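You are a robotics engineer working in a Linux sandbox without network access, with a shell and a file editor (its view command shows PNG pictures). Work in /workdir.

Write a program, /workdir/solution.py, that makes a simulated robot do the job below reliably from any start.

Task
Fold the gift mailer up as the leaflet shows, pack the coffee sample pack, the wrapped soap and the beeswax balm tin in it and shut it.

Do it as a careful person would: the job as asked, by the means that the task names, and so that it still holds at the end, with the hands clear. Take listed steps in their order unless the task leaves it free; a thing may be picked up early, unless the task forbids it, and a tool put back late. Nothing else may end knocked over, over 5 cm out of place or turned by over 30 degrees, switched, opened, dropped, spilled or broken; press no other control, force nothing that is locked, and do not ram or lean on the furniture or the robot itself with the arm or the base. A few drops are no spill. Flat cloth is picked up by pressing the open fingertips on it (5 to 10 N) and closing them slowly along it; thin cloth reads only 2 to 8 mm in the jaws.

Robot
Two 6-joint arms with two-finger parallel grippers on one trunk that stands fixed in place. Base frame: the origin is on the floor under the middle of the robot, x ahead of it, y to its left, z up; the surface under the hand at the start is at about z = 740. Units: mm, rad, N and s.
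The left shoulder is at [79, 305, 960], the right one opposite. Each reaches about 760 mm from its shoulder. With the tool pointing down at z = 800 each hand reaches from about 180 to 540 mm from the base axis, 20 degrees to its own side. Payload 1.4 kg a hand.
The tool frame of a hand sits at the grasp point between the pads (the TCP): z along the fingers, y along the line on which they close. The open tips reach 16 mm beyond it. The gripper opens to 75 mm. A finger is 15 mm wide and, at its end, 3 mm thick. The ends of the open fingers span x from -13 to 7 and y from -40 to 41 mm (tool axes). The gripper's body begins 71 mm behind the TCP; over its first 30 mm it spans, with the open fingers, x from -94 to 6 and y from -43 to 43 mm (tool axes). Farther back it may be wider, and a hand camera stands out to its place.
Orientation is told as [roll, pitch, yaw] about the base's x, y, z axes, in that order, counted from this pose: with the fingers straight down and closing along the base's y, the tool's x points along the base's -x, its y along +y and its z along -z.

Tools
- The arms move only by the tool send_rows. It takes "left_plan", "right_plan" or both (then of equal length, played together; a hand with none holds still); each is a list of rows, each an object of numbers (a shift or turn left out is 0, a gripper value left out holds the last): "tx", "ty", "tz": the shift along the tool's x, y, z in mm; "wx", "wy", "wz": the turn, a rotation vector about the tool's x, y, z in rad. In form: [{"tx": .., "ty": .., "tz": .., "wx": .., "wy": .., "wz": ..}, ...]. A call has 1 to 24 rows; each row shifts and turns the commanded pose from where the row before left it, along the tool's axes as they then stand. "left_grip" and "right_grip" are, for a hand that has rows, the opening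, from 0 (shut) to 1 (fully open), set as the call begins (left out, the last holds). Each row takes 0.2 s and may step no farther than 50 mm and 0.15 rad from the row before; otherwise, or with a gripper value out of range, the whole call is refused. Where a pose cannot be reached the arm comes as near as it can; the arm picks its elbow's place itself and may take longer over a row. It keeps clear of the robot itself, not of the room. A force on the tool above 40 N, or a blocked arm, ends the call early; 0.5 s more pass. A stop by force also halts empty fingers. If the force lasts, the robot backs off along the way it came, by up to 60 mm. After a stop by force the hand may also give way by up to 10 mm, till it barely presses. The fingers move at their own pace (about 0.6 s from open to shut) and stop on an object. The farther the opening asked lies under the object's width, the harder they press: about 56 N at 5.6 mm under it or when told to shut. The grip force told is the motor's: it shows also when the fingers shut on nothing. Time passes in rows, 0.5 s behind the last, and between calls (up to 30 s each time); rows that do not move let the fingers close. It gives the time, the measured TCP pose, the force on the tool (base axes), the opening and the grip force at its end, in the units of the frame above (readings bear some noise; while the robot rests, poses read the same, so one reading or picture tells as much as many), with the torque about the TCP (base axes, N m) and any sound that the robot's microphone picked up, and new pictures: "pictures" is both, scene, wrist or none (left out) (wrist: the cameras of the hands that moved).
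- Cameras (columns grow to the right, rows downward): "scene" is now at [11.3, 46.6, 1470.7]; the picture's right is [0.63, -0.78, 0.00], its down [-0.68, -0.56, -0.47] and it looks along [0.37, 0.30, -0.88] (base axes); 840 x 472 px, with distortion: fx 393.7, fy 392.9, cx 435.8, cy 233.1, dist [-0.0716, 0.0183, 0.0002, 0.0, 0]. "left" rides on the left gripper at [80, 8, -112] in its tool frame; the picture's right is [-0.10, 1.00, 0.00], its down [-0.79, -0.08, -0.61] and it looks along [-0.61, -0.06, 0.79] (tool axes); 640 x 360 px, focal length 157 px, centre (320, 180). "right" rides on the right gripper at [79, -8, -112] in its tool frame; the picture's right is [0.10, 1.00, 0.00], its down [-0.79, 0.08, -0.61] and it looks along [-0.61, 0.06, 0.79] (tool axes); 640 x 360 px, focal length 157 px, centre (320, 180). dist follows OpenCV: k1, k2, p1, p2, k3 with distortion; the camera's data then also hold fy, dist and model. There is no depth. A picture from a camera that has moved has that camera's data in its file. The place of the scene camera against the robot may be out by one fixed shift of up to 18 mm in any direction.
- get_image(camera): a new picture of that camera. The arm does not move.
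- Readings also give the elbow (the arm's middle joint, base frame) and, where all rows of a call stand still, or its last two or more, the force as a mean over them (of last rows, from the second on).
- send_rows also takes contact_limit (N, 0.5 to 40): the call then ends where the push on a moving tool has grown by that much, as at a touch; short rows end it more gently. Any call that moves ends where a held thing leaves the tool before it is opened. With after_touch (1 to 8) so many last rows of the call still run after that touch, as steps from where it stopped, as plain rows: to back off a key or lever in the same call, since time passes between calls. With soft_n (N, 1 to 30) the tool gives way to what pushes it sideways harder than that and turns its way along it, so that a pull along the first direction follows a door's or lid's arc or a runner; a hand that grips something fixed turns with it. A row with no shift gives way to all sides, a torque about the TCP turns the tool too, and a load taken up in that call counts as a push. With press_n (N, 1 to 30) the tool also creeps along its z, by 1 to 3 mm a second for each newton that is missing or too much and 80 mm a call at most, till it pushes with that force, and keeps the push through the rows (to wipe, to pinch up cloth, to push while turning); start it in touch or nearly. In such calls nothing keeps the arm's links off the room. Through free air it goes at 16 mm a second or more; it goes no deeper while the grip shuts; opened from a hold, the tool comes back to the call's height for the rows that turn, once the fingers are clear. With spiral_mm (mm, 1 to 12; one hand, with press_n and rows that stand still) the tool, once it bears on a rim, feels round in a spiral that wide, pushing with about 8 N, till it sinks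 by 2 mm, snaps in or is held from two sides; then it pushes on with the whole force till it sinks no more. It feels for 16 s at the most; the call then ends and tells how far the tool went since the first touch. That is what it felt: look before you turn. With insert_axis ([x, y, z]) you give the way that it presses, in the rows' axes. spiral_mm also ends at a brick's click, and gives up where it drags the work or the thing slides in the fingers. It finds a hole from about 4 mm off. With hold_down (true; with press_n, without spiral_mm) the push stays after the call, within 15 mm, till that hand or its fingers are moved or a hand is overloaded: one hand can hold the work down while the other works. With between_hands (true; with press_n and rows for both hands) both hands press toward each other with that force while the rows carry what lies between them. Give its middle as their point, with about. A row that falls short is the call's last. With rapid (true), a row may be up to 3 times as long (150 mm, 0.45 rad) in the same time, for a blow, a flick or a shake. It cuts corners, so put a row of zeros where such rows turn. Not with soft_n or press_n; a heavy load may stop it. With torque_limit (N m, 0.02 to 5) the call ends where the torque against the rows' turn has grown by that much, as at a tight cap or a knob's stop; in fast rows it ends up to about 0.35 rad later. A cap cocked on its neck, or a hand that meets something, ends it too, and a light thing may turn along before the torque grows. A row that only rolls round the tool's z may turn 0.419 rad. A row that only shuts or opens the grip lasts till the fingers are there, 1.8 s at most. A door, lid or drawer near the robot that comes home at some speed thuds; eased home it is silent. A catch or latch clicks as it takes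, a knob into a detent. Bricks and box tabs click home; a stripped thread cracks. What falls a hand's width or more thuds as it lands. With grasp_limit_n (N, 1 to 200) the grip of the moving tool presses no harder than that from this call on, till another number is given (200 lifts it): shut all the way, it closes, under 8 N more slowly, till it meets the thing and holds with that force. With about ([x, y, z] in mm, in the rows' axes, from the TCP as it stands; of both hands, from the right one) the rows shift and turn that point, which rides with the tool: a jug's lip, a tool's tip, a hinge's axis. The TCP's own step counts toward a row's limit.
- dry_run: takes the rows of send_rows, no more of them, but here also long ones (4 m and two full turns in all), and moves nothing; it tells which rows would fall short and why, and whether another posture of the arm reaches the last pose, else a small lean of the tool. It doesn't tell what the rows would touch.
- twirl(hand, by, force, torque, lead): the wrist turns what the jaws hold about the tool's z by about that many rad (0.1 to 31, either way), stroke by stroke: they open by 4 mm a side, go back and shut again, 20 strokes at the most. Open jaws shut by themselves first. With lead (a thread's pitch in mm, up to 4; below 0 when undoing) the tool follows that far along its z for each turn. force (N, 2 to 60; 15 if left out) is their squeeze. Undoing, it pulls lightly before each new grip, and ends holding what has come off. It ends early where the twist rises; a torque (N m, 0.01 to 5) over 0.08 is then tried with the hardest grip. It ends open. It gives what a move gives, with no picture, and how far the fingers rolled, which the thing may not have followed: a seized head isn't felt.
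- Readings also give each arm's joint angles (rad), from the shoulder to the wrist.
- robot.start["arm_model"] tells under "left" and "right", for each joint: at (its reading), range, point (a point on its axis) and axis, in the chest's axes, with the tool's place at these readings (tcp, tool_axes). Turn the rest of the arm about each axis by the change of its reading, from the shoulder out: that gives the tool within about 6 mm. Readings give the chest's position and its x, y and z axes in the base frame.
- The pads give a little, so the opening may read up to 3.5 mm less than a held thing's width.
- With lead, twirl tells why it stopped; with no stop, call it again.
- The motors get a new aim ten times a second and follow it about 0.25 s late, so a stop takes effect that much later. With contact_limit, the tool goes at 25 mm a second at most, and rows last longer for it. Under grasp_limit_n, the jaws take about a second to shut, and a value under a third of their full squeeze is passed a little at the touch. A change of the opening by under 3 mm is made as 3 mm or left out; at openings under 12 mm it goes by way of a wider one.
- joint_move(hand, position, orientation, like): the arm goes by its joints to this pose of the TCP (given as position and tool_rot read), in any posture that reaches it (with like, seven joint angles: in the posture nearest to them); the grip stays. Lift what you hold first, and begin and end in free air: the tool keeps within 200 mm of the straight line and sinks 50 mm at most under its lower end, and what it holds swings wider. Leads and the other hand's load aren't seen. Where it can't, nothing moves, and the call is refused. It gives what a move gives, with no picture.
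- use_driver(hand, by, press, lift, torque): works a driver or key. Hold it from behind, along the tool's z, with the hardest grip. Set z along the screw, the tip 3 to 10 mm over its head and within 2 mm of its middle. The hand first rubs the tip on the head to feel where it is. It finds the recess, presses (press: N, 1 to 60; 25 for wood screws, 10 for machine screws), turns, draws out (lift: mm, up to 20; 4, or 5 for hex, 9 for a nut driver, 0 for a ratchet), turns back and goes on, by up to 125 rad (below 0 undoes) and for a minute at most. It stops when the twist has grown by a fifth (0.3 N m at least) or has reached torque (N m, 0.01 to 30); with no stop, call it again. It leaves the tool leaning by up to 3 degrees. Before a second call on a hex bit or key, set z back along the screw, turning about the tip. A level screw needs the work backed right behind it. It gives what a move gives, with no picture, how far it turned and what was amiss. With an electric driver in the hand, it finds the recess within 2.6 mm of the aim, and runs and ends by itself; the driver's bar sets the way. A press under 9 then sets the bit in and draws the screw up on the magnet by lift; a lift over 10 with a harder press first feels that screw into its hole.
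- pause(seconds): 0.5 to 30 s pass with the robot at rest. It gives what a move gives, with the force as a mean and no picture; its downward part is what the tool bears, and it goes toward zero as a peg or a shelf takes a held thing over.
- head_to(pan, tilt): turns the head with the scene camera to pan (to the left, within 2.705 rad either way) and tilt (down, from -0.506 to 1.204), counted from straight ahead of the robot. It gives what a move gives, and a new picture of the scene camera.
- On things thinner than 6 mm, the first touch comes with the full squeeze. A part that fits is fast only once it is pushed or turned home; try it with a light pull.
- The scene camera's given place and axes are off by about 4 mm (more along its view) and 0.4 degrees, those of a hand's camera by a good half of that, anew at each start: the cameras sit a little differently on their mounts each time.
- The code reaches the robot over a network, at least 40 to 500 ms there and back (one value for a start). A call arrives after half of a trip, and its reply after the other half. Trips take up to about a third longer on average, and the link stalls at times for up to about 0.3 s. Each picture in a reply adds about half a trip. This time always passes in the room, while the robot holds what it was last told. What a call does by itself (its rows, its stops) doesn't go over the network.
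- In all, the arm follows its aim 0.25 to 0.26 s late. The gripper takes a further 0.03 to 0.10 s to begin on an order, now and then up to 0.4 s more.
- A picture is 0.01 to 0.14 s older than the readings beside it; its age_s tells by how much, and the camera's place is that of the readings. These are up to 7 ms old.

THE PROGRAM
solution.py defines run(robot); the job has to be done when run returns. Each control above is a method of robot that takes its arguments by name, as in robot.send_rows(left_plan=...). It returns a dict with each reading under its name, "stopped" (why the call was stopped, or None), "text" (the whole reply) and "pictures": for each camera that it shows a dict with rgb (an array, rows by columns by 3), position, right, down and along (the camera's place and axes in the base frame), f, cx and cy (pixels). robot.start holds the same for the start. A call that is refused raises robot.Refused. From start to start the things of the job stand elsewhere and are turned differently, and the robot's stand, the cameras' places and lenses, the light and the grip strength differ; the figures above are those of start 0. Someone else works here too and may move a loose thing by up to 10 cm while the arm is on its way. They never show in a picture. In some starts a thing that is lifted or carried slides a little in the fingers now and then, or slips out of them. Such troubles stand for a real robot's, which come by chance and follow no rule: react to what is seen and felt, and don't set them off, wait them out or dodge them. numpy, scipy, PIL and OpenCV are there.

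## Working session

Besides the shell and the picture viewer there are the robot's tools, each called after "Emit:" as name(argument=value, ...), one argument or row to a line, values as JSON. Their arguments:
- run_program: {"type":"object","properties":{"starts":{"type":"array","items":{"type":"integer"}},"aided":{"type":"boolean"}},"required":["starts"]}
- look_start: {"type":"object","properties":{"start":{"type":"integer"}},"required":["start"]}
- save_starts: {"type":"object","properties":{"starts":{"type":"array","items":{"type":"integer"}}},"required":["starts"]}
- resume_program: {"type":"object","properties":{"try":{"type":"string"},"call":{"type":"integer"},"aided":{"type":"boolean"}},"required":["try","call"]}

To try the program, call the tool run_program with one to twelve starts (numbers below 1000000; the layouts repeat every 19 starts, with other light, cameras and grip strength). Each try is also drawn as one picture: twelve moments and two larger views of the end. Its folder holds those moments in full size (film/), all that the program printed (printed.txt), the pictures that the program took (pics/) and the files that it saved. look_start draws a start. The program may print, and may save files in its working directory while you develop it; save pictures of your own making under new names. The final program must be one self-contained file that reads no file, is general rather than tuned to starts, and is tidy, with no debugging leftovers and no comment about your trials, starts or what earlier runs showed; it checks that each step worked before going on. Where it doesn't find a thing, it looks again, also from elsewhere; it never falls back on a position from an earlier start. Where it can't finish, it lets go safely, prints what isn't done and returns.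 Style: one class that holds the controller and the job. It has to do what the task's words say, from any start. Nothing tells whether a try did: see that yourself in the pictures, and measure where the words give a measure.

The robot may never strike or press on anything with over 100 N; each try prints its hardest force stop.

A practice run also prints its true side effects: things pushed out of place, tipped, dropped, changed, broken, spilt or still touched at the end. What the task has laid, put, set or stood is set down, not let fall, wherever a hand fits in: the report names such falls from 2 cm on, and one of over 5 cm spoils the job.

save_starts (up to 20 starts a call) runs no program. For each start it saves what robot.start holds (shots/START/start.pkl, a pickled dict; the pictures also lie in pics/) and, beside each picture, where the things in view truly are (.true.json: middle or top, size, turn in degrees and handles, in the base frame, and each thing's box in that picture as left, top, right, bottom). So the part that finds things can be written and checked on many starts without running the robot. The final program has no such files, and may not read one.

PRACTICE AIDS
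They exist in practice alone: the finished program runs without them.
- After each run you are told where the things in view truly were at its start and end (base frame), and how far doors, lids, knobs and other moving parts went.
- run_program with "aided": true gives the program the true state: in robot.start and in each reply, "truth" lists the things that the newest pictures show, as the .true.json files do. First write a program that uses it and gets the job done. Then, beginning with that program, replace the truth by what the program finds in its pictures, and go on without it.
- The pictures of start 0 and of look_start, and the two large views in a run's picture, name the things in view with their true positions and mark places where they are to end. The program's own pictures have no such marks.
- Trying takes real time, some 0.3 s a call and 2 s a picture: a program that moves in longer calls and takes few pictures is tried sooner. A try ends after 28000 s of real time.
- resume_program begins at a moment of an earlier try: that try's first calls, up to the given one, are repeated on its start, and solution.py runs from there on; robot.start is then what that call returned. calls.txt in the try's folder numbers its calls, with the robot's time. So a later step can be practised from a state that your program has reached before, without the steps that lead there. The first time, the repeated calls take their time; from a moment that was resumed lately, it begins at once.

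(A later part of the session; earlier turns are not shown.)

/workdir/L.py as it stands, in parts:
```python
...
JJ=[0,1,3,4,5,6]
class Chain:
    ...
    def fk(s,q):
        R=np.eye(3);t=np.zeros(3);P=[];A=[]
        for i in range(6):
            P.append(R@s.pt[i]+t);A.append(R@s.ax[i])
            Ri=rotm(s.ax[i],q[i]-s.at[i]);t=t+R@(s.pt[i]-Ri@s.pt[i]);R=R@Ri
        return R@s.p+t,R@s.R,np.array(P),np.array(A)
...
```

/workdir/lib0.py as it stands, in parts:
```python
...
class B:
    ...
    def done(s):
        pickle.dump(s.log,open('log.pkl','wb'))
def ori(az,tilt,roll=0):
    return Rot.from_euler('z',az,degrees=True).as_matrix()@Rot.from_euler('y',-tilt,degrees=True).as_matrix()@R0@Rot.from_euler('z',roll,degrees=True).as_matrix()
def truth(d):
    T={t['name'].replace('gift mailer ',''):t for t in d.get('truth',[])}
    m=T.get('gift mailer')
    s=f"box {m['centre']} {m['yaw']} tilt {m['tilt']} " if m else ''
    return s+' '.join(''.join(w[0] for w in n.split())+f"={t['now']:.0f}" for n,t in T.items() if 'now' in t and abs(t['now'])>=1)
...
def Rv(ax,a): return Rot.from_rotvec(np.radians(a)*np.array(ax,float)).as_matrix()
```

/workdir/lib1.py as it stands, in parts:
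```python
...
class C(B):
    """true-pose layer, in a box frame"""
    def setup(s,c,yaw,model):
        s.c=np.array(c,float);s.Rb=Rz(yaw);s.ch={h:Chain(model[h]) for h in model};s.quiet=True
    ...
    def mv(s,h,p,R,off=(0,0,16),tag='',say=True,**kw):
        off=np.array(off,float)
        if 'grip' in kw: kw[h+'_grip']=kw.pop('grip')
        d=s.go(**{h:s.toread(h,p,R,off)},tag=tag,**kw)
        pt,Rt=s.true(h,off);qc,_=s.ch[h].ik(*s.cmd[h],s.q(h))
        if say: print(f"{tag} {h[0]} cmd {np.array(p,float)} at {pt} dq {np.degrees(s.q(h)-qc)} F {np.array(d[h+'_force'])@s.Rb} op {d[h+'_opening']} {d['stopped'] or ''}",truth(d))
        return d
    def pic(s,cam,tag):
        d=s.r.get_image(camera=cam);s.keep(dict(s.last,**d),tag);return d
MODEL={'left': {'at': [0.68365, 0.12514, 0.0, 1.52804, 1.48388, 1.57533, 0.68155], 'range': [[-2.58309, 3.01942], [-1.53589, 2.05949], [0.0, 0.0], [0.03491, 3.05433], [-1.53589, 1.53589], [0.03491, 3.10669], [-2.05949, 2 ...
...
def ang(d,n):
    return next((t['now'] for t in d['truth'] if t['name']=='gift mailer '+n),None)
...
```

```bash
cd /workdir; cat > e3.py <<'E'
def run(robot):
    b=C(robot);b.setup([367,133,740.],-81,MODEL);Rb=b.Rb
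    RL=Rb.T@Rv([1,0,0],-10)@ori(-45,25)
    b.mv('left',(-45,15,40),RL,grip=0,say=False)
    A=(0,37.5,16)
    def RR(lean): return Rv([1,0,0],lean)@Rb.T@ori(99,22)
    b.mv('right',(70,-110,120),RR(15),A,grip=1,pictures='both',say=False)
    d=b.mv('left',(-45,15,-22),RL,step=10,tag='L')
    R=RR(15)
    b.mv('right',(70,-109,15),R,A,say=False)
    b.mv('right',(70,-107,-4),R,A,say=False,step=8)
    b.mv('right',(70,-72,-3),R,A,tag='in',step=10)
    for y,z in ((-72,10),(-70,20),(-66,30),(-60,36)):
        d=b.mv('right',(70,y,z),R,A,tag='up',n=1)
    b.pic('right','x')
    if ang(d,'front wall')>10:
      for y,z in ((-50,30),(-35,28),(-15,28),(5,25)):
        d=b.mv('right',(70,y,z),R,A,tag='push',step=15)
        b.pic('right','x')
        d=b.mv('right',(70,-105,z),R,A,tag='back',step=15)
        print(truth(robot.pause(seconds=5)))
    b.done()
E
cat lib0.py lib1.py e3.py > solution.py
```

```text
(no output)
```

Emit:
run_program(
  starts=[17],
  aided=true,
)

```text
start 17: the program ran to its end; ended at 17 s after 11 calls; force stops 0; side effects: parcel box is still touched; picture: runs/013_start17/film.png
truly, at the start (base frame, mm): gift mailer middle [367.0, 133.0, 741.0], turned -81.0 degrees; coffee sample pack middle [437.0, -128.0, 756.0], turned -81.0 degrees; gift mailer inside top [371.0, 134.0, 743.0], turned -81.0 degrees; wrapped soap middle [351.0, -141.0, 756.0], turned -81.0 degrees; beeswax balm tin middle [279.0, -152.0, 756.0], turned -81.0 degrees; goods board middle [363.0, -139.0, 744.0], turned -81.0 degrees; gift mailer front wall middle [293.0, 122.0, 741.0], turned to 0.0 degrees (shut 90.0, open 0.0); gift mailer right inner wall middle [393.0, -39.0, 741.0], turned to 0.0 degrees (shut 90.0, open 0.0); gift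 mailer right front ear middle [310.0, 17.0, 741.0], turned to -0.0 degrees (shut 90.0, open 0.0); gift mailer right wall top middle [389.0, -10.0, 741.0], turned to -0.0 degrees (shut 90.0, open 0.0); gift mailer left front ear middle [278.0, 227.0, 741.0], turned to -0.0 degrees (shut 90.0, open 0.0); gift mailer right outer wall middle [384.0, 19.0, 741.0], turned to -0.0 degrees (shut 90.0, open 0.0); gift mailer left outer wall middle [349.0, 247.0, 741.0], turned to -0.0 degrees (shut 90.0, open 0.0); gift mailer left wall top middle [345.0, 276.0, 741.0], turned to -0.0 degrees (shut 90.0, open 0.0); gift mailer back wall middle [442.0, 144.0, 741.0], turned to -0.0 degrees (shut 90.0, open 0.0); gift mailer right back ear middle [456.0, 39.0, 741.0], turned to 0.0 degrees (shut 90.0, open 0.0)
truly, at the end (base frame, mm): gift mailer middle [375.0, 129.0, 741.0], turned -80.0 degrees; coffee sample pack middle [437.0, -128.0, 756.0], turned -81.0 degrees; gift mailer inside top [379.0, 130.0, 743.0], turned -80.0 degrees; wrapped soap middle [351.0, -141.0, 756.0], turned -81.0 degrees; beeswax balm tin middle [279.0, -152.0, 756.0], turned -81.0 degrees; gift mailer left outer wall middle [355.0, 242.0, 742.0], turned to 0.0 degrees (shut 90.0, open 0.0); gift mailer right front ear middle [320.0, 12.0, 742.0], turned to 0.0 degrees (shut 90.0, open 0.0); gift mailer back wall middle [449.0, 142.0, 742.0], turned to 0.0 degrees (shut 90.0, open 0.0); gift mailer left back ear middle [429.0, 246.0, 742.0], turned to 0.1 degrees (shut 90.0, open 0.0); gift mailer right outer wall middle [395.0, 16.0, 742.0], turned to 0.0 degrees (shut 90.0, open 0.0); gift mailer front wall middle [301.0, 116.0, 742.0], turned to 0.5 degrees (shut 90.0, open 0.0); gift mailer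 left wall top middle [349.0, 272.0, 742.0], turned to -0.0 degrees (shut 90.0, open 0.0); gift mailer left front ear middle [283.0, 220.0, 742.0], turned to 0.0 degrees (shut 90.0, open 0.0); gift mailer right wall top middle [400.0, -14.0, 742.0], turned to 0.0 degrees (shut 90.0, open 0.0); gift mailer left inner wall middle [344.0, 300.0, 742.0], turned to -0.0 degrees (shut 90.0, open 0.0); gift mailer right inner wall middle [405.0, -42.0, 742.0], turned to 0.0 degrees (shut 90.0, open 0.0)
truly, parts that move: gift mailer front wall turns from 90 (shut) to 0 (open) degrees: 0 at the start, 0 to 0.5 on the way, 0.5 at the end; gift mailer right inner wall turns from 90 (shut) to 0 (open) degrees: 0 at the start, 0 to 0 on the way, 0 at the end; gift mailer right front ear turns from 90 (shut) to 0 (open) degrees: -0 at the start, -0 to -0 on the way, 0 at the end; gift mailer right wall top turns from 90 (shut) to 0 (open) degrees: -0 at the start, -0 to -0 on the way, 0 at the end; gift mailer left front ear turns from 90 (shut) to 0 (open) degrees: -0 at the start, -0 to -0 on the way, 0 at the end; gift mailer right outer wall turns from 90 (shut) to 0 (open) degrees: -0 at the start, -0 to -0 on the way, 0 at the end; gift mailer left outer wall turns from 90 (shut) to 0 (open) degrees: -0 at the start, -0 to -0 on the way, 0 at the end; gift mailer left wall top turns from 90 (shut) to 0 (open) degrees: -0 at the start, -0 to -0 on the way, -0 at the end
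L l cmd [-45.  15. -22.] at [-43.4  15.7   4.3] dq [-1.1 -5.3 -0.2  5.2 -2.5  0.4] F [-9.9 -9.2 31.7] op 0.0  box [368.0, 132.0, 741.0] -81.0 tilt 0 
in r cmd [ 70. -72.  -3.] at [ 68.6 -99.1   0.1] dq [ 0.9 -1.   0.3  4.2 -3.7  1.6] F [ 5.2 -8.1  7.8] op 74.9  box [368.0, 132.0, 741.0] -81.0 tilt 0 
up r cmd [ 70. -72.  10.] at [ 71.5 -93.7   1.5] dq [ 0.8  0.7  0.7  2.  -2.   1.4] F [-2.1 -0.4 -0.7] op 74.9  box [372.0, 130.0, 741.0] -80.0 tilt 0 
up r cmd [ 70. -70.  20.] at [ 70.7 -79.2  16. ] dq [ 0.2  0.1  0.5  0.5 -1.1  0.5] F [-1.5  0.9 -1.4] op 74.9  box [375.0, 129.0, 741.0] -80.0 tilt 0 
up r cmd [ 70. -66.  30.] at [ 69.4 -69.9  27.1] dq [ 0.2  0.2  0.4 -0.2 -0.6  0.3] F [ 0.6 -1.2 -0.4] op 74.9  box [375.0, 129.0, 741.0] -80.0 tilt 0 
up r cmd [ 70. -60.  36.] at [ 68.3 -62.9  33.8] dq [ 0.2  0.3  0.2 -0.3 -0.5  0.3] F [-0.2 -1.  -1. ] op 74.9  box [375.0, 129.0, 741.0] -80.0 tilt 0
```

```bash
cd /workdir; python3 - <<'E'
from L import *
import re
np.set_printoptions(precision=2)
ch={h:Chain(MODEL[h]) for h in MODEL}
X=[];Y=[]
for run in ('007','009','010','013'):
    L=[(t,d) for t,d in pickle.load(open(f'runs/{run}_start17/log.pkl','rb')) if t in('L','in','up','press','rot','down')]
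    lines=[l for l in open(f'runs/{run}_start17/printed.txt') if re.match(r'(L|in|up|press|rot|down) [lr] cmd',l)]
    assert len(L)==len(lines)
    for (t,d),l in zip(L,lines):
        h='left' if l.split()[1]=='l' else 'right';dq=np.array(re.search(r'dq \[(.*?)\]',l).group(1).split(),float)
        q=np.array(d[h+'_joint angles'])[JJ];p,R,P,A=ch[h].fk(q)
        tau=np.cross(A,p-P)/1000@np.array(d[h+'_force'])+A@np.array(d[h+'_wrist_torque'])
        X.append(np.radians(dq));Y.append(tau)
        if t=='L': print(tau,dq,tau/np.radians(dq))
X=np.array(X);Y=np.array(Y)
for j in range(6):
    k=(X[:,j]@Y[:,j])/(X[:,j]@X[:,j]);print(j,k,np.std(Y[:,j]-k*X[:,j]))
E
```

```text
[-0.05 -1.32  0.02  0.65 -0.3   0.08] [ 0.2 -1.6 -0.2  1.7 -0.1  0.4] [-13.17  47.1   -5.27  21.74 171.81  12.09]
[ 0.29 -3.97 -0.64  1.71 -0.3   0.17] [ 0.1 -3.4 -0.7  4.   0.3 -0. ] [164.19  66.87  51.98  24.53 -57.77   -inf]
[-1.32 -7.22 -0.7   0.98 -0.77  0.29] [-1.1 -5.3 -0.2  5.2 -2.5  0.4] [ 68.87  78.06 199.72  10.78  17.67  41.7 ]
0 65.55862769797615 0.29109420408457104
1 59.176381368665204 0.7147387758573894
2 37.703616382331106 0.7982176967083323
3 15.977606302272127 0.5791967697213903
4 12.769845746159557 0.13286534264433578
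5 11.006133272791445 0.08800845157470062<stdin>:15: RuntimeWarning: divide by zero encountered in divide
```

```bash
cd /workdir && ls && cat lib0.py lib1.py && cat e3.py
```

```text
L.py
cam.py
e1.py
e2.py
e3.py
e4.py
err.py
err2.py
fit0.py
fitguard.py
geo.py
guard.npy
guard_data.pkl
kin.py
lib0.py
lib1.py
mont.py
pics
runs
shots
show.py
solution.py
start0
v
import numpy as np, cv2, pickle, time
from scipy.spatial.transform import Rotation as Rot
np.set_printoptions(precision=1,suppress=True,linewidth=200)
R0=np.diag([-1.,1,-1])
def rpy(r,p,y): return Rot.from_euler('xyz',[r,p,y]).as_matrix()@R0
def torpy(R): return Rot.from_matrix(R@R0).as_euler('xyz')
class B:
    def __init__(s,robot):
        s.r=robot; s.last=robot.start; s.n=0
        s.cmd={h:s.meas(h) for h in ('left','right')}
        s.log=[];s.quiet=False
    def meas(s,h,d=None):
        d=d or s.last
        return np.array(d[h+'_position'],float),rpy(*d[h+'_tool_rot'])
    def rows(s,h,p,R,n):
        p0,Ra=s.cmd[h]; w=Rot.from_matrix(Ra.T@R).as_rotvec(); out=[]
        for k in range(n):
            Rk=Ra@Rot.from_rotvec(w*k/n).as_matrix(); t=Rk.T@(p-p0)/n
            out.append(dict(tx=t[0],ty=t[1],tz=t[2],wx=w[0]/n,wy=w[1]/n,wz=w[2]/n))
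        s.cmd[h]=(np.array(p,float),R)
        return [{k:float(v) for k,v in r.items()} for r in out]
    def go(s,step=40,turn=.13,tag='',**kw):
        T={h:kw.pop(h) for h in ('left','right') if h in kw}
        n=1
        for h,(p,R) in T.items():
            p0,Ra=s.cmd[h]
            n=max(n,int(np.ceil(np.linalg.norm(np.array(p)-p0)/step)),int(np.ceil(Rot.from_matrix(Ra.T@R).magnitude()/turn)))
        n=max(n,kw.pop('n',1))
        rows={h:s.rows(h,np.array(p,float),R,n) for h,(p,R) in T.items()}
        for a in range(0,n,24):
            k=dict(kw)
            if a+24<n: k.pop('pictures',None)
            d=s.r.send_rows(**{h+'_plan':r[a:a+24] for h,r in rows.items()},**k)
            s.last=d
            if d['stopped']: break
        s.keep(d,tag)
        x=[l for l in d['text'].split('\n') if not l.startswith(('t:','left_','right_','chest','head')) and 'joints allow' not in l]
        if x: print('!!',x)
        for h in ([] if s.quiet else T):
            p,R=s.meas(h)
            print(f"{tag} t={d['t']:.1f} {h} cmd {s.cmd[h][0]} err {p-s.cmd[h][0]} rot {np.degrees(Rot.from_matrix(R@s.cmd[h][1].T).as_rotvec())} F {np.array(d[h+'_force'])} op {d[h+'_opening']} {d['stopped'] or ''}")
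        return d
    def keep(s,d,tag):
        s.log.append((tag,d))
    def done(s):
        pickle.dump(s.log,open('log.pkl','wb'))
def ori(az,tilt,roll=0):
    return Rot.from_euler('z',az,degrees=True).as_matrix()@Rot.from_euler('y',-tilt,degrees=True).as_matrix()@R0@Rot.from_euler('z',roll,degrees=True).as_matrix()
def truth(d):
    T={t['name'].replace('gift mailer ',''):t for t in d.get('truth',[])}
    m=T.get('gift mailer')
    s=f"box {m['centre']} {m['yaw']} tilt {m['tilt']} " if m else ''
    return s+' '.join(''.join(w[0] for w in n.split())+f"={t['now']:.0f}" for n,t in T.items() if 'now' in t and abs(t['now'])>=1)
def Rz(a): return Rot.from_euler('z',a,degrees=True).as_matrix()
def Rv(ax,a): return Rot.from_rotvec(np.radians(a)*np.array(ax,float)).as_matrix()
def rotm(a,t):
    K=np.array([[0,-a[2],a[1]],[a[2],0,-a[0]],[-a[1],a[0],0]]);return np.eye(3)+np.sin(t)*K+(1-np.cos(t))*K@K
JJ=[0,1,3,4,5,6]
class Chain:
    def __init__(s,m,chest=(0,0,960)):
        s.at=np.array(m['at'])[JJ];s.rng=np.array(m['range'])[JJ];s.pt=np.array(m['point'])[JJ]+chest
        s.ax=np.array(m['axis'])[JJ];s.ax/=np.linalg.norm(s.ax,axis=1)[:,None]
        s.p=np.array(m['tcp'])+chest;u,_,v=np.linalg.svd(np.array(m['tool_axes']).T);s.R=u@v
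    def fk(s,q):
        R=np.eye(3);t=np.zeros(3);P=[];A=[]
        for i in range(6):
            P.append(R@s.pt[i]+t);A.append(R@s.ax[i])
            Ri=rotm(s.ax[i],q[i]-s.at[i]);t=t+R@(s.pt[i]-Ri@s.pt[i]);R=R@Ri
        return R@s.p+t,R@s.R,np.array(P),np.array(A)
    def ik(s,p,R,q=None,it=40):
        q=s.at.copy() if q is None else q.copy()
        for _ in range(it):
            p1,R1,P,A=s.fk(q);e=np.r_[p-p1,200*Rot.from_matrix(R@R1.T).as_rotvec()]
            if np.linalg.norm(e)<.02:break
            Jm=np.r_[np.cross(A,p1-P).T,200*A.T]
            dq=np.linalg.solve(Jm.T@Jm+25*np.eye(6),Jm.T@e);dq*=min(1,.4/np.abs(dq).max())
            q=np.clip(q+dq,s.rng[:,0],s.rng[:,1])
        return q,np.linalg.norm(e)
OFF={'left':np.radians([.43,-1.3,1.55,-1.1,1.88,1.2]),'right':np.radians([-.18,.16,.74,-.93,.42,1.48])}
class C(B):
    """true-pose layer, in a box frame"""
    def setup(s,c,yaw,model):
        s.c=np.array(c,float);s.Rb=Rz(yaw);s.ch={h:Chain(model[h]) for h in model};s.quiet=True
    def q(s,h): return np.array(s.last[h+'_joint angles'])[JJ]
    def true(s,h,off=(0,0,16)):
        q,_=s.ch[h].ik(*s.meas(h),s.q(h));p,R,_,_=s.ch[h].fk(q+OFF[h]);return (p+R@off-s.c)@s.Rb,s.Rb.T@R
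    def toread(s,h,p,R,off):
        R=s.Rb@R;p=s.c+s.Rb@np.array(p,float)-R@off
        q,e=s.ch[h].ik(p,R,s.q(h))
        if e>1: print('unreachable',h,e,q)
        return s.ch[h].fk(q-OFF[h])[:2]
    def mv(s,h,p,R,off=(0,0,16),tag='',say=True,**kw):
        off=np.array(off,float)
        if 'grip' in kw: kw[h+'_grip']=kw.pop('grip')
        d=s.go(**{h:s.toread(h,p,R,off)},tag=tag,**kw)
        pt,Rt=s.true(h,off);qc,_=s.ch[h].ik(*s.cmd[h],s.q(h))
        if say: print(f"{tag} {h[0]} cmd {np.array(p,float)} at {pt} dq {np.degrees(s.q(h)-qc)} F {np.array(d[h+'_force'])@s.Rb} op {d[h+'_opening']} {d['stopped'] or ''}",truth(d))
        return d
    def pic(s,cam,tag):
        d=s.r.get_image(camera=cam);s.keep(dict(s.last,**d),tag);return d
MODEL={'left': {'at': [0.68365, 0.12514, 0.0, 1.52804, 1.48388, 1.57533, 0.68155], 'range': [[-2.58309, 3.01942], [-1.53589, 2.05949], [0.0, 0.0], [0.03491, 3.05433], [-1.53589, 1.53589], [0.03491, 3.10669], [-2.05949, 2.05949]], 'point': [[60.0, 300.0, -40.9], [75.5, 287.3, 0.0], [75.5, 287.3, 0.0], [101.0, 266.5, 261.9], [294.2, 109.2, 301.6], [325.1, 84.1, 227.8], [294.7, 109.0, 192.3]], 'axis': [[0.0, 0.0, -1.0], [0.6316, 0.7753, 0.0], [0.0, 0.0, 0.0], [0.6316, 0.7753, 0.0], [0.6316, 0.7753, 0.0], [0.7753, -0.6316, 0.0046], [-0.0064, -0.0006, 1.0]], 'slides': [False, False, False, False, False, False, False], 'tcp': [251.5, 109.2, 61.0], 'tool_axes': [[-1.0, 0.0022, -0.0064], [0.0022, 1.0, 0.0006], [0.0064, 0.0006, -1.0]]}, 'right': {'at': [0.48206, 0.17436, 0.0, 1.59349, 1.37008, 1.56486, 0.48433], 'range': [[-2.58309, 3.01942], [-1.53589, 2.05949], [0.0, 0.0], [0.03491, 3.05433], [-1.53589, 1.53589], [0.03491, 3.10669], [-2.05949, 2.05949]], 'point': [[60.0, -300.0, -40.9], [77.7, -290.7, 0.0], [77.7, -290.7, 0.0], [118.3, -269.5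, 260.0], [341.6, -152.6, 270.9], [376.8, -134.2, 197.0], [341.8, -152.3, 161.6]], 'axis': [[0.0, 0.0, 1.0], [-0.4637, 0.886, 0.0], [0.0, 0.0, 0.0], [-0.4637, 0.886, 0.0], [-0.4637, 0.886, 0.0], [-0.886, -0.4637, -0.0038], [0.0006, 0.0071, -1.0]], 'slides': [False, False, False, False, False, False, False], 'tcp': [297.9, -151.2, 30.6], 'tool_axes': [[-1.0, 0.0022, -0.0006], [0.0022, 1.0, 0.0071], [0.0006, 0.0071, -1.0]]}}
FLAT={'front wall':(0,-75.3),'back wall':(0,75.6),'left outer wall':(-114.8,0),'right outer wall':(114.8,0)}
def relocate(b,d):
    T={t['name'].replace('gift mailer ',''):t for t in d['truth']}
    PV={'front wall':(0,-49),'back wall':(0,49),'left outer wall':(-88.2,0),'right outer wall':(88.2,0)}
    A=[(0,0)]+[PV[n] for n in PV if n in T];Bp=[T['gift mailer']['centre'][:2]]+[T[n]['pivot'][:2] for n in PV if n in T]
    A=np.array(A,float);Bp=np.array(Bp,float);a=A-A.mean(0);c=Bp-Bp.mean(0)
    y=np.degrees(np.arctan2((a[:,0]*c[:,1]-a[:,1]*c[:,0]).sum(),(a*c).sum())) if len(A)>2 else T['gift mailer']['yaw']
    b.Rb=Rz(y);b.c=np.r_[Bp.mean(0)-b.Rb[:2,:2]@A.mean(0),740]
def ang(d,n):
    return next((t['now'] for t in d['truth'] if t['name']=='gift mailer '+n),None)
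GUARD=np.array([[5, -91, 0, 123, 8], [5, -42, -1, 122, 4], [5, 44, 0, 156, 34], [5, 12, 47, 2, 6], [5, 21, 47, 27, 3], [5, -1, 59, 59, 7], [5, 59, 67, 59, 3], [5, 88, 57, 57, 9], [5, -1, 30, 94, 2], [5, 93, 15, 96, 5], [5, 10, -36, -18, 7], [5, -9, -33, 9, 5], [5, 9, -65, 61, 4], [5, 37, -47, 50, 5], [5, 86, -59, 60, 9], [5, 6, -40, 88, 2], [5, 89, -23, 74, 8], [4, 85, -1, 164, 30], [3, 115, -1, 161, 32], [3, 113, -1, 183, 33], [3, 53, -1, 224, 48], [2, 57, 23, 247, 26], [2, 41, -1, 236, 45], [2, -14, -6, 225, 28], [2, -64, 4, 234, 29], [2, -153, -3, 240, 26]],float)

Q0=np.array([0,0,np.pi/2,np.pi/2,np.pi/2,0])
def balls(c,q):
    _,_,P,A=c.fk(Q0);o=np.array([281,np.sign(P[0,1])*300,1043.7]);R=np.eye(3);t=np.zeros(3);out=[]
    for i in range(6):
        Ri=rotm(A[i],q[i]-Q0[i]);t=t+R@(P[i]-Ri@P[i]);R=R@Ri;out.append(np.c_[R,t+R@o])
    F=np.array(out)[GUARD[:,0].astype(int)]
    return np.einsum('kij,kj->ki',F[...,:3],GUARD[:,1:4])+F[...,3]
def gap(ch,T):
    S=[];e=0
    for h in('left','right'):
        q,er=ch[h].ik(*T[h],np.array([0.4,0.5,1.4,1.0,1.57,0]));S.append(balls(ch[h],q));e=max(e,er)
    return (np.linalg.norm(S[0][:,None]-S[1],axis=2)-GUARD[:,4]-GUARD[:,4][:,None]).min() if e<1 else -999
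def run(robot):
    b=C(robot);b.setup([367,133,740.],-81,MODEL);Rb=b.Rb
    RL=Rb.T@Rv([1,0,0],-10)@ori(-45,25)
    b.mv('left',(-45,15,40),RL,grip=0,say=False)
    A=(0,37.5,16)
    def RR(lean): return Rv([1,0,0],lean)@Rb.T@ori(99,22)
    b.mv('right',(70,-110,120),RR(15),A,grip=1,pictures='both',say=False)
    d=b.mv('left',(-45,15,-22),RL,step=10,tag='L')
    R=RR(15)
    b.mv('right',(70,-109,15),R,A,say=False)
    b.mv('right',(70,-107,-4),R,A,say=False,step=8)
    b.mv('right',(70,-72,-3),R,A,tag='in',step=10)
    for y,z in ((-72,10),(-70,20),(-66,30),(-60,36)):
        d=b.mv('right',(70,y,z),R,A,tag='up',n=1)
    b.pic('right','x')
    if ang(d,'front wall')>10:
      for y,z in ((-50,30),(-35,28),(-15,28),(5,25)):
        d=b.mv('right',(70,y,z),R,A,tag='push',step=15)
        b.pic('right','x')
        d=b.mv('right',(70,-105,z),R,A,tag='back',step=15)
        print(truth(robot.pause(seconds=5)))
    b.done()
```

```bash
cd /workdir && cat fit0.py cam.py show.py mont.py kin.py; ls runs; ls start0/pics
```

```text
import numpy as np,cv2,pickle
from scipy.spatial.transform import Rotation as Rot
from scipy.ndimage import map_coordinates,gaussian_filter
from cam import *
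from mont import mont
HALF=[(0,-91.5),(7.2,-94.5),(10.3,-101.7),(85.3,-101.7),(85.3,-100),(105,-98.5),(130.3,-83.2),(130.3,-55.8),(126,-51.8),None,(131,-49.8),(141.7,-49.8),(141.7,-45.8),(200,-43.2),(200,-11),None,(200,11),(200,43.2),(141.7,45.8),(141.7,49.8),(131,49.8),None,(126,51.8),(130.3,55.8),(130.3,83.2),(105,98.5),(88,99.8),None,(88,107),(97,112.5),(106,122.5),(114,133.5),(122,146),(122,174.8),(78,190.7),(78,197),None,(73,198),(73,227),(70,235),(63,241),(54,243.7),(0,243.7),None,(78.5,-10.5),(78.5,10.5)]
def samples(half=HALF,step=3):
    P=[];N=[]
    for a,b in zip(half[:-1],half[1:]):
        if a is None or b is None: continue
        a=np.array(a,float);b=np.array(b,float);L=np.linalg.norm(b-a);t=(b-a)/L;n=max(1,int(L/step))
        if L<6: continue
        for k in range(n):
            p=a+(b-a)*(k+.5)/n
            for s in (1,-1): P.append([s*p[0],p[1],0]);N.append([s*t[1],-t[0],0])
    return np.array(P),np.array(N)
def moved(p,x):
    q=dict(p);D=Rot.from_rotvec(x[3:6]).as_matrix()
    q['position']=p['position']+x[:3]
    for k in('right','down','along'): q[k]=D@p[k]
    return q
def fit(p,P,N,reach=(18,12,8,5,3,3)):
    img=np.log(p['rgb'].astype(np.float32)+8);img=cv2.GaussianBlur(img,(0,0),.7)
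    x=np.zeros(6)
    for Rr in reach:
        q=moved(p,x);uv=project(q,P);t=np.cross([0,0,1],N);tu=project(q,P+t)-uv;tu/=np.linalg.norm(tu,axis=1)[:,None]
        n=np.c_[tu[:,1],-tu[:,0]];n*=np.sign(((project(q,P+N)-uv)*n).sum(1))[:,None]
        s=np.arange(-Rr-3,Rr+3.1,.5);g=(uv[:,None]+s[None,:,None]*n[:,None]).astype(np.float32)
        prof=cv2.remap(img,g[...,0],g[...,1],cv2.INTER_LINEAR)
        ins=prof[:,:-12];out=prof[:,12:];d=prof[:,4:-8]-prof[:,8:-4]
        ch=ins[...,0]-ins[...,2]
        e=np.linalg.norm(d,axis=2)*((ch>.3)&(ch<.85)&(ins[...,0]>out[...,0]-.05)&(out[...,0]>ins[...,0]-.9))
        e=np.minimum(e,.25+.1*e)
        k=e.argmax(1);i=np.arange(len(k));kk=np.clip(k,1,e.shape[1]-2)
        a,b,c=e[i,kk-1],e[i,kk],e[i,kk+1];off=s[6:-6][kk]+.25*np.clip((c-a)/np.maximum(2*b-a-c,1e-6),-1,1)
        H,W=img.shape[:2]
        ok=(e.max(1)>.12)&(uv[:,0]>4)&(uv[:,0]<W-4)&(uv[:,1]>4)&(uv[:,1]<H-4)&((P-q['position'])@q['along']>20)
        tgt=((uv+off[:,None]*n)*n).sum(1)
        for it in range(6):
            f=lambda x:(project(moved(p,x),P[ok])*n[ok]).sum(1)-tgt[ok]
            r=f(x);sc=np.array([1,1,1,.01,.01,.01]);J=np.stack([(f(x+1e-2*sc*np.eye(6)[j])-r)/1e-2 for j in range(6)],1)
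            w=1/(1+(r/max(.5,Rr/6))**2);pr=np.array([1/15]*3+[1/6]*3)**2
            x=x-sc*np.linalg.solve(J.T@(J*w[:,None])+np.diag(pr),J.T@(w*r)+pr*x/sc)
    r=f(x)
    good=np.abs(r)<1.2;fit.m=(P[ok][good],n[ok][good],tgt[ok][good]);fit.rms=r[good].std()
    return moved(p,x),x,(np.abs(r)<1).sum(),ok.sum()
if __name__=='__main__':
    np.set_printoptions(precision=1,suppress=True,linewidth=200)
    L=pickle.load(open('runs/004_start17/log.pkl','rb'));P,N=samples();yaw=np.radians(-81);Rb=Rot.from_euler('z',yaw).as_matrix()
    Pw=P@Rb.T+[367,133,742.5];Nw=N@Rb.T;ims=[];st=[]
    for t,d in L:
        if t.startswith('cal'):
            p=d['pictures']['left' if t=='calL' else 'right'];q,x,a,b=fit(p,Pw,Nw);print(t,x[:3],np.degrees(x[3:]),a,b)
            im=topview(q,(367,133),yaw,(-210,210,-110,250),.25,742.5).astype(np.float32)
            m=dict(q);m['rgb']=np.ones((360,640),np.float32);m['rgb'][165:,235:430]=0;m['rgb'][95:,265:305]=0;m['rgb'][95:,345:380]=0
            w=topview(m,(367,133),yaw,(-210,210,-110,250),.25,742.5)
            X,Y=np.meshgrid(np.arange(-210,210,.25),np.arange(250,-110,-.25));D=np.stack([X,Y,0*X],-1)@Rb.T+[367,133,742.5]-q['position']
            z=D@q['along'];w=np.where(z>10,(w>.99)*(np.abs(D[...,2])/np.maximum(z,1)**3*1e4)**2,0)
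            if a>100: st.append((im*w[...,None],w))
    A=sum(s[0] for s in st);Wt=sum(s[1] for s in st)
    A=A+A[:,::-1];Wt=Wt+Wt[:,::-1]
    A=(A/np.maximum(Wt,1e-9)[...,None])[:,800:,::-1].astype(np.uint8).copy()
    cv2.imwrite('v/avg0.png',A)
    for x in range(0,210,10):
        for y in range(-110,250,10): cv2.circle(A,(int(40+x*4),int((250-y)*4)),1 if (x%50 or y%50) else 2,(255,0,0),-1)
    cv2.imwrite('v/a.png',A)
import numpy as np,cv2,pickle,json
def project(p,P):
    P=np.asarray(P,float);d=P-np.asarray(p['position']);R=np.array([p['right'],p['down'],p['along']])
    c=d@R.T;x=c[...,0]/c[...,2];y=c[...,1]/c[...,2]
    if 'dist' in p:
        k1,k2,p1,p2,k3=p['dist'];r2=x*x+y*y;s=1+k1*r2+k2*r2**2+k3*r2**3
        x,y=x*s+2*p1*x*y+p2*(r2+2*x*x),y*s+p1*(r2+2*y*y)+2*p2*x*y
    return np.stack([p['f']*x+p['cx'],p.get('fy',p['f'])*y+p['cy']],-1)
def ray(p,uv):
    uv=np.asarray(uv,float).reshape(-1,2)
    K=np.array([[p['f'],0,p['cx']],[0,p.get('fy',p['f']),p['cy']],[0,0,1]])
    n=cv2.undistortPoints(uv[:,None],K,np.asarray(p.get('dist',np.zeros(5)),float))[:,0]
    R=np.array([p['right'],p['down'],p['along']])
    return np.c_[n,np.ones(len(n))]@R
def onplane(p,uv,z):
    r=ray(p,uv);o=np.asarray(p['position']);return o+r*((z-o[2])/r[:,2])[:,None]
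def topview(p,c,yaw,ext,res=1.0,z=742):
    x0,x1,y0,y1=ext
    X,Y=np.meshgrid(np.arange(x0,x1,res),np.arange(y1,y0,-res))
    P=np.stack([c[0]+X*np.cos(yaw)-Y*np.sin(yaw),c[1]+X*np.sin(yaw)+Y*np.cos(yaw),X*0+z],-1)
    uv=project(p,P).astype(np.float32)
    return cv2.remap(p['rgb'],uv[...,0],uv[...,1],cv2.INTER_CUBIC)
import sys,pickle,cv2,numpy as np,glob
from mont import mont
def last(): return sorted(glob.glob('runs/*'))[-1]
def pics(run,cam=None,tags=None,crop=None,scale=1,cols=2,sel=None,out='v/a.png'):
    L=pickle.load(open(run+'/log.pkl','rb'));ims=[];lab=[]
    for t,d in L:
        for c,p in d['pictures'].items():
            if cam and c not in cam: continue
            if tags and not t.startswith(tuple(tags)): continue
            im=p['rgb'][...,::-1]
            if c!='scene': im=im[::-1,::-1]
            if crop: im=im[crop[1]:crop[3],crop[0]:crop[2]]
            ims.append(np.ascontiguousarray(im));lab.append(t+' '+c[0])
    if sel: ims=[ims[i] for i in sel];lab=[lab[i] for i in sel]
    mont(ims,out,cols,scale,lab)
import sys,cv2,numpy as np
def mont(files,out,cols,scale=1.0,labels=None):
    ims=[cv2.imread(f) if isinstance(f,str) else f for f in files]
    ims=[cv2.resize(i,None,fx=scale,fy=scale,interpolation=cv2.INTER_AREA if scale<1 else cv2.INTER_CUBIC) for i in ims]
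    h=max(i.shape[0] for i in ims);w=max(i.shape[1] for i in ims)
    rows=(len(ims)+cols-1)//cols
    M=np.zeros((rows*h,cols*w,3),np.uint8)
    for k,i in enumerate(ims):
        r,c=divmod(k,cols);M[r*h:r*h+i.shape[0],c*w:c*w+i.shape[1]]=i
        if labels: cv2.putText(M,str(labels[k]),(c*w+5,r*h+20),0,0.6,(0,255,255),2)
    cv2.imwrite(out,M)
import numpy as np,pickle
from scipy.spatial.transform import Rotation as Rot
np.set_printoptions(precision=2,suppress=True,linewidth=200)
J=[0,1,3,4,5,6]
def rotm(a,t):
    K=np.array([[0,-a[2],a[1]],[a[2],0,-a[0]],[-a[1],a[0],0]]);return np.eye(3)+np.sin(t)*K+(1-np.cos(t))*K@K
class Chain:
    def __init__(s,m,chest=(0,0,960)):
        s.at=np.array(m['at'])[J];s.rng=np.array(m['range'])[J];s.pt=np.array(m['point'])[J]+chest
        s.ax=np.array(m['axis'])[J];s.ax/=np.linalg.norm(s.ax,axis=1)[:,None]
        s.p=np.array(m['tcp'])+chest;u,_,v=np.linalg.svd(np.array(m['tool_axes']).T);s.R=u@v
    def fk(s,q):
        R=np.eye(3);t=np.zeros(3);P=[];A=[]
        for i in range(6):
            P.append(R@s.pt[i]+t);A.append(R@s.ax[i])
            Ri=rotm(s.ax[i],q[i]-s.at[i]);t=t+R@(s.pt[i]-Ri@s.pt[i]);R=R@Ri
        return R@s.p+t,R@s.R,np.array(P),np.array(A)
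    def ik(s,p,R,q=None,it=40):
        q=s.at.copy() if q is None else q.copy()
        for _ in range(it):
            p1,R1,P,A=s.fk(q);e=np.r_[p-p1,200*Rot.from_matrix(R@R1.T).as_rotvec()]
            if np.linalg.norm(e)<.05:break
            Jm=np.r_[np.cross(A,p1-P).T,200*A.T]
            dq=np.linalg.solve(Jm.T@Jm+25*np.eye(6),Jm.T@e);dq*=min(1,.4/np.abs(dq).max())
            q=np.clip(q+dq,s.rng[:,0],s.rng[:,1])
        return q,np.linalg.norm(e)
if __name__=='__main__':
    for i in (0,11,5):
        st=pickle.load(open(f'shots/{i}/start.pkl','rb'))
        for h in ('left','right'):
            c=Chain(st['arm_model'][h]);p,R,P,A=c.fk(np.array([0,0,np.pi/2,np.pi/2,np.pi/2,0]))
            print(i,h,p,R.ravel());print(P.ravel());print(A.ravel())
    R0=np.diag([-1.,1,-1])
    for tilt in (0,.35,.7,1.0):
        for r in range(150,800,10):
            q,e=c.ik(np.array([60+r,-300,760.]),Rot.from_euler('y',-tilt).as_matrix()@R0)
            if e<1: print(r,end=' ')
        print('tilt',tilt)
002_start11
003_start17
004_start17
005_start17
006_start17
007_start17
008_start17
009_start17
010_start17
011_start17
012_start17
013_start17
000_left.json
000_left.png
000_right.json
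000_right.png
000_scene.json
000_scene.png
```

View /workdir/start0/pics/000_scene.png

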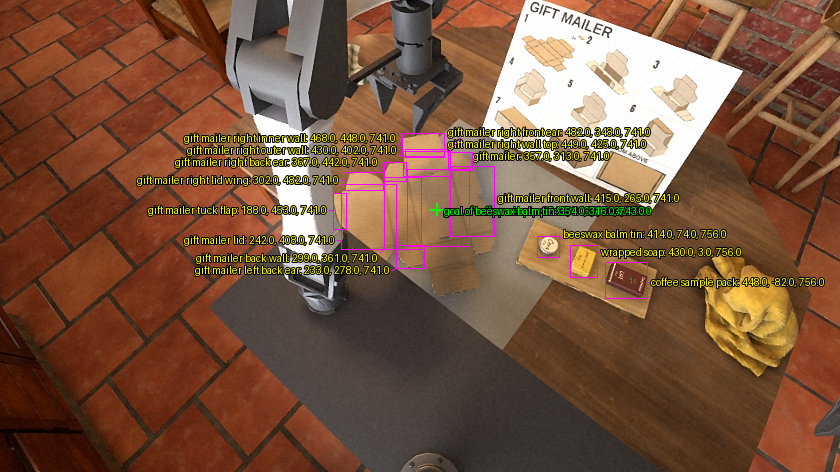

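```bash
cd /workdir && ls v pics runs/013_start17 runs/013_start17/*/ | head -80; cat runs/013_start17/printed.txt | tail -30; python -c "
import pickle
st=pickle.load(open('shots/17/start.pkl','rb'));print(st.keys());print(st['text'][:1500])
"; cat shots/17/pics/*scene*.true.json | python -c "
import json,sys
for t in json.load(sys.stdin): print(t)
" | cut -c1-420
```

```text
pics:

runs/013_start17:
calls.txt
film
film.png
log.pkl
pics
printed.txt
solution.py

runs/013_start17/film/:
00_0s.png
01_0s.png
02_6s.png
03_6s.png
04_6s.png
05_11s.png
06_11s.png
07_17s.png
08_17s.png
09_17s.png
10_17s.png
11_17s.png

runs/013_start17/pics/:
000_left.json
000_left.png
000_right.json
000_right.png
000_scene.json
000_scene.png
002_right.json
002_right.png
002_scene.json
002_scene.png
013_right.json
013_right.png

v:
a.png
avg0.png
b.png
leaf.png
m0.png
m12.png
m6.png
L l cmd [-45.  15. -22.] at [-43.4  15.7   4.3] dq [-1.1 -5.3 -0.2  5.2 -2.5  0.4] F [-9.9 -9.2 31.7] op 0.0  box [368.0, 132.0, 741.0] -81.0 tilt 0 
in r cmd [ 70. -72.  -3.] at [ 68.6 -99.1   0.1] dq [ 0.9 -1.   0.3  4.2 -3.7  1.6] F [ 5.2 -8.1  7.8] op 74.9  box [368.0, 132.0, 741.0] -81.0 tilt 0 
up r cmd [ 70. -72.  10.] at [ 71.5 -93.7   1.5] dq [ 0.8  0.7  0.7  2.  -2.   1.4] F [-2.1 -0.4 -0.7] op 74.9  box [372.0, 130.0, 741.0] -80.0 tilt 0 
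up r cmd [ 70. -70.  20.] at [ 70.7 -79.2  16. ] dq [ 0.2  0.1  0.5  0.5 -1.1  0.5] F [-1.5  0.9 -1.4] op 74.9  box [375.0, 129.0, 741.0] -80.0 tilt 0 
up r cmd [ 70. -66.  30.] at [ 69.4 -69.9  27.1] dq [ 0.2  0.2  0.4 -0.2 -0.6  0.3] F [ 0.6 -1.2 -0.4] op 74.9  box [375.0, 129.0, 741.0] -80.0 tilt 0 
up r cmd [ 70. -60.  36.] at [ 68.3 -62.9  33.8] dq [ 0.2  0.3  0.2 -0.3 -0.5  0.3] F [-0.2 -1.  -1. ] op 74.9  box [375.0, 129.0, 741.0] -80.0 tilt 0 
dict_keys(['stopped', 'text', 't', 'left_position', 'left_tool_rot', 'left_force', 'left_wrist_torque', 'left_opening', 'left_grip_force', 'left_joint angles', 'left_elbow', 'right_position', 'right_tool_rot', 'right_force', 'right_wrist_torque', 'right_opening', 'right_grip_force', 'right_joint angles', 'right_elbow', 'chest position', 'chest axes', 'head pan, tilt', 'pictures', 'arm_model'])
t: 0.0
left_position: [251.6, 109.2, 1021.0]
left_tool_rot: [0.0, -0.008, -0.002]
left_force: [-0.3, 0.2, 0.7]
left_wrist_torque: [-0.03, 0.01, -0.01]
left_opening: 74.9
left_grip_force: 0.0
left_joint angles: [0.684, 0.126, 0.0, 1.527, 1.484, 1.576, 0.681]
left_elbow: [100.9, 266.1, 1222.1]
right_position: [297.8, -151.4, 990.6]
right_tool_rot: [0.007, 0.0, -0.002]
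right_force: [0.8, -0.7, -0.4]
right_wrist_torque: [0.01, 0.01, -0.02]
right_opening: 74.9
right_grip_force: 0.1
right_joint angles: [0.482, 0.175, 0.0, 1.593, 1.37, 1.566, 0.483]
right_elbow: [118.0, -269.8, 1220.0]
chest position: [0.1, -0.0, 960.0]
chest axes: [[1.0, -0.0004, 0.0], [0.0004, 1.0, 0.0], [0.0, 0.0, 1.0]]
head pan, tilt: [0.0, 1.117]
time_s
things
```

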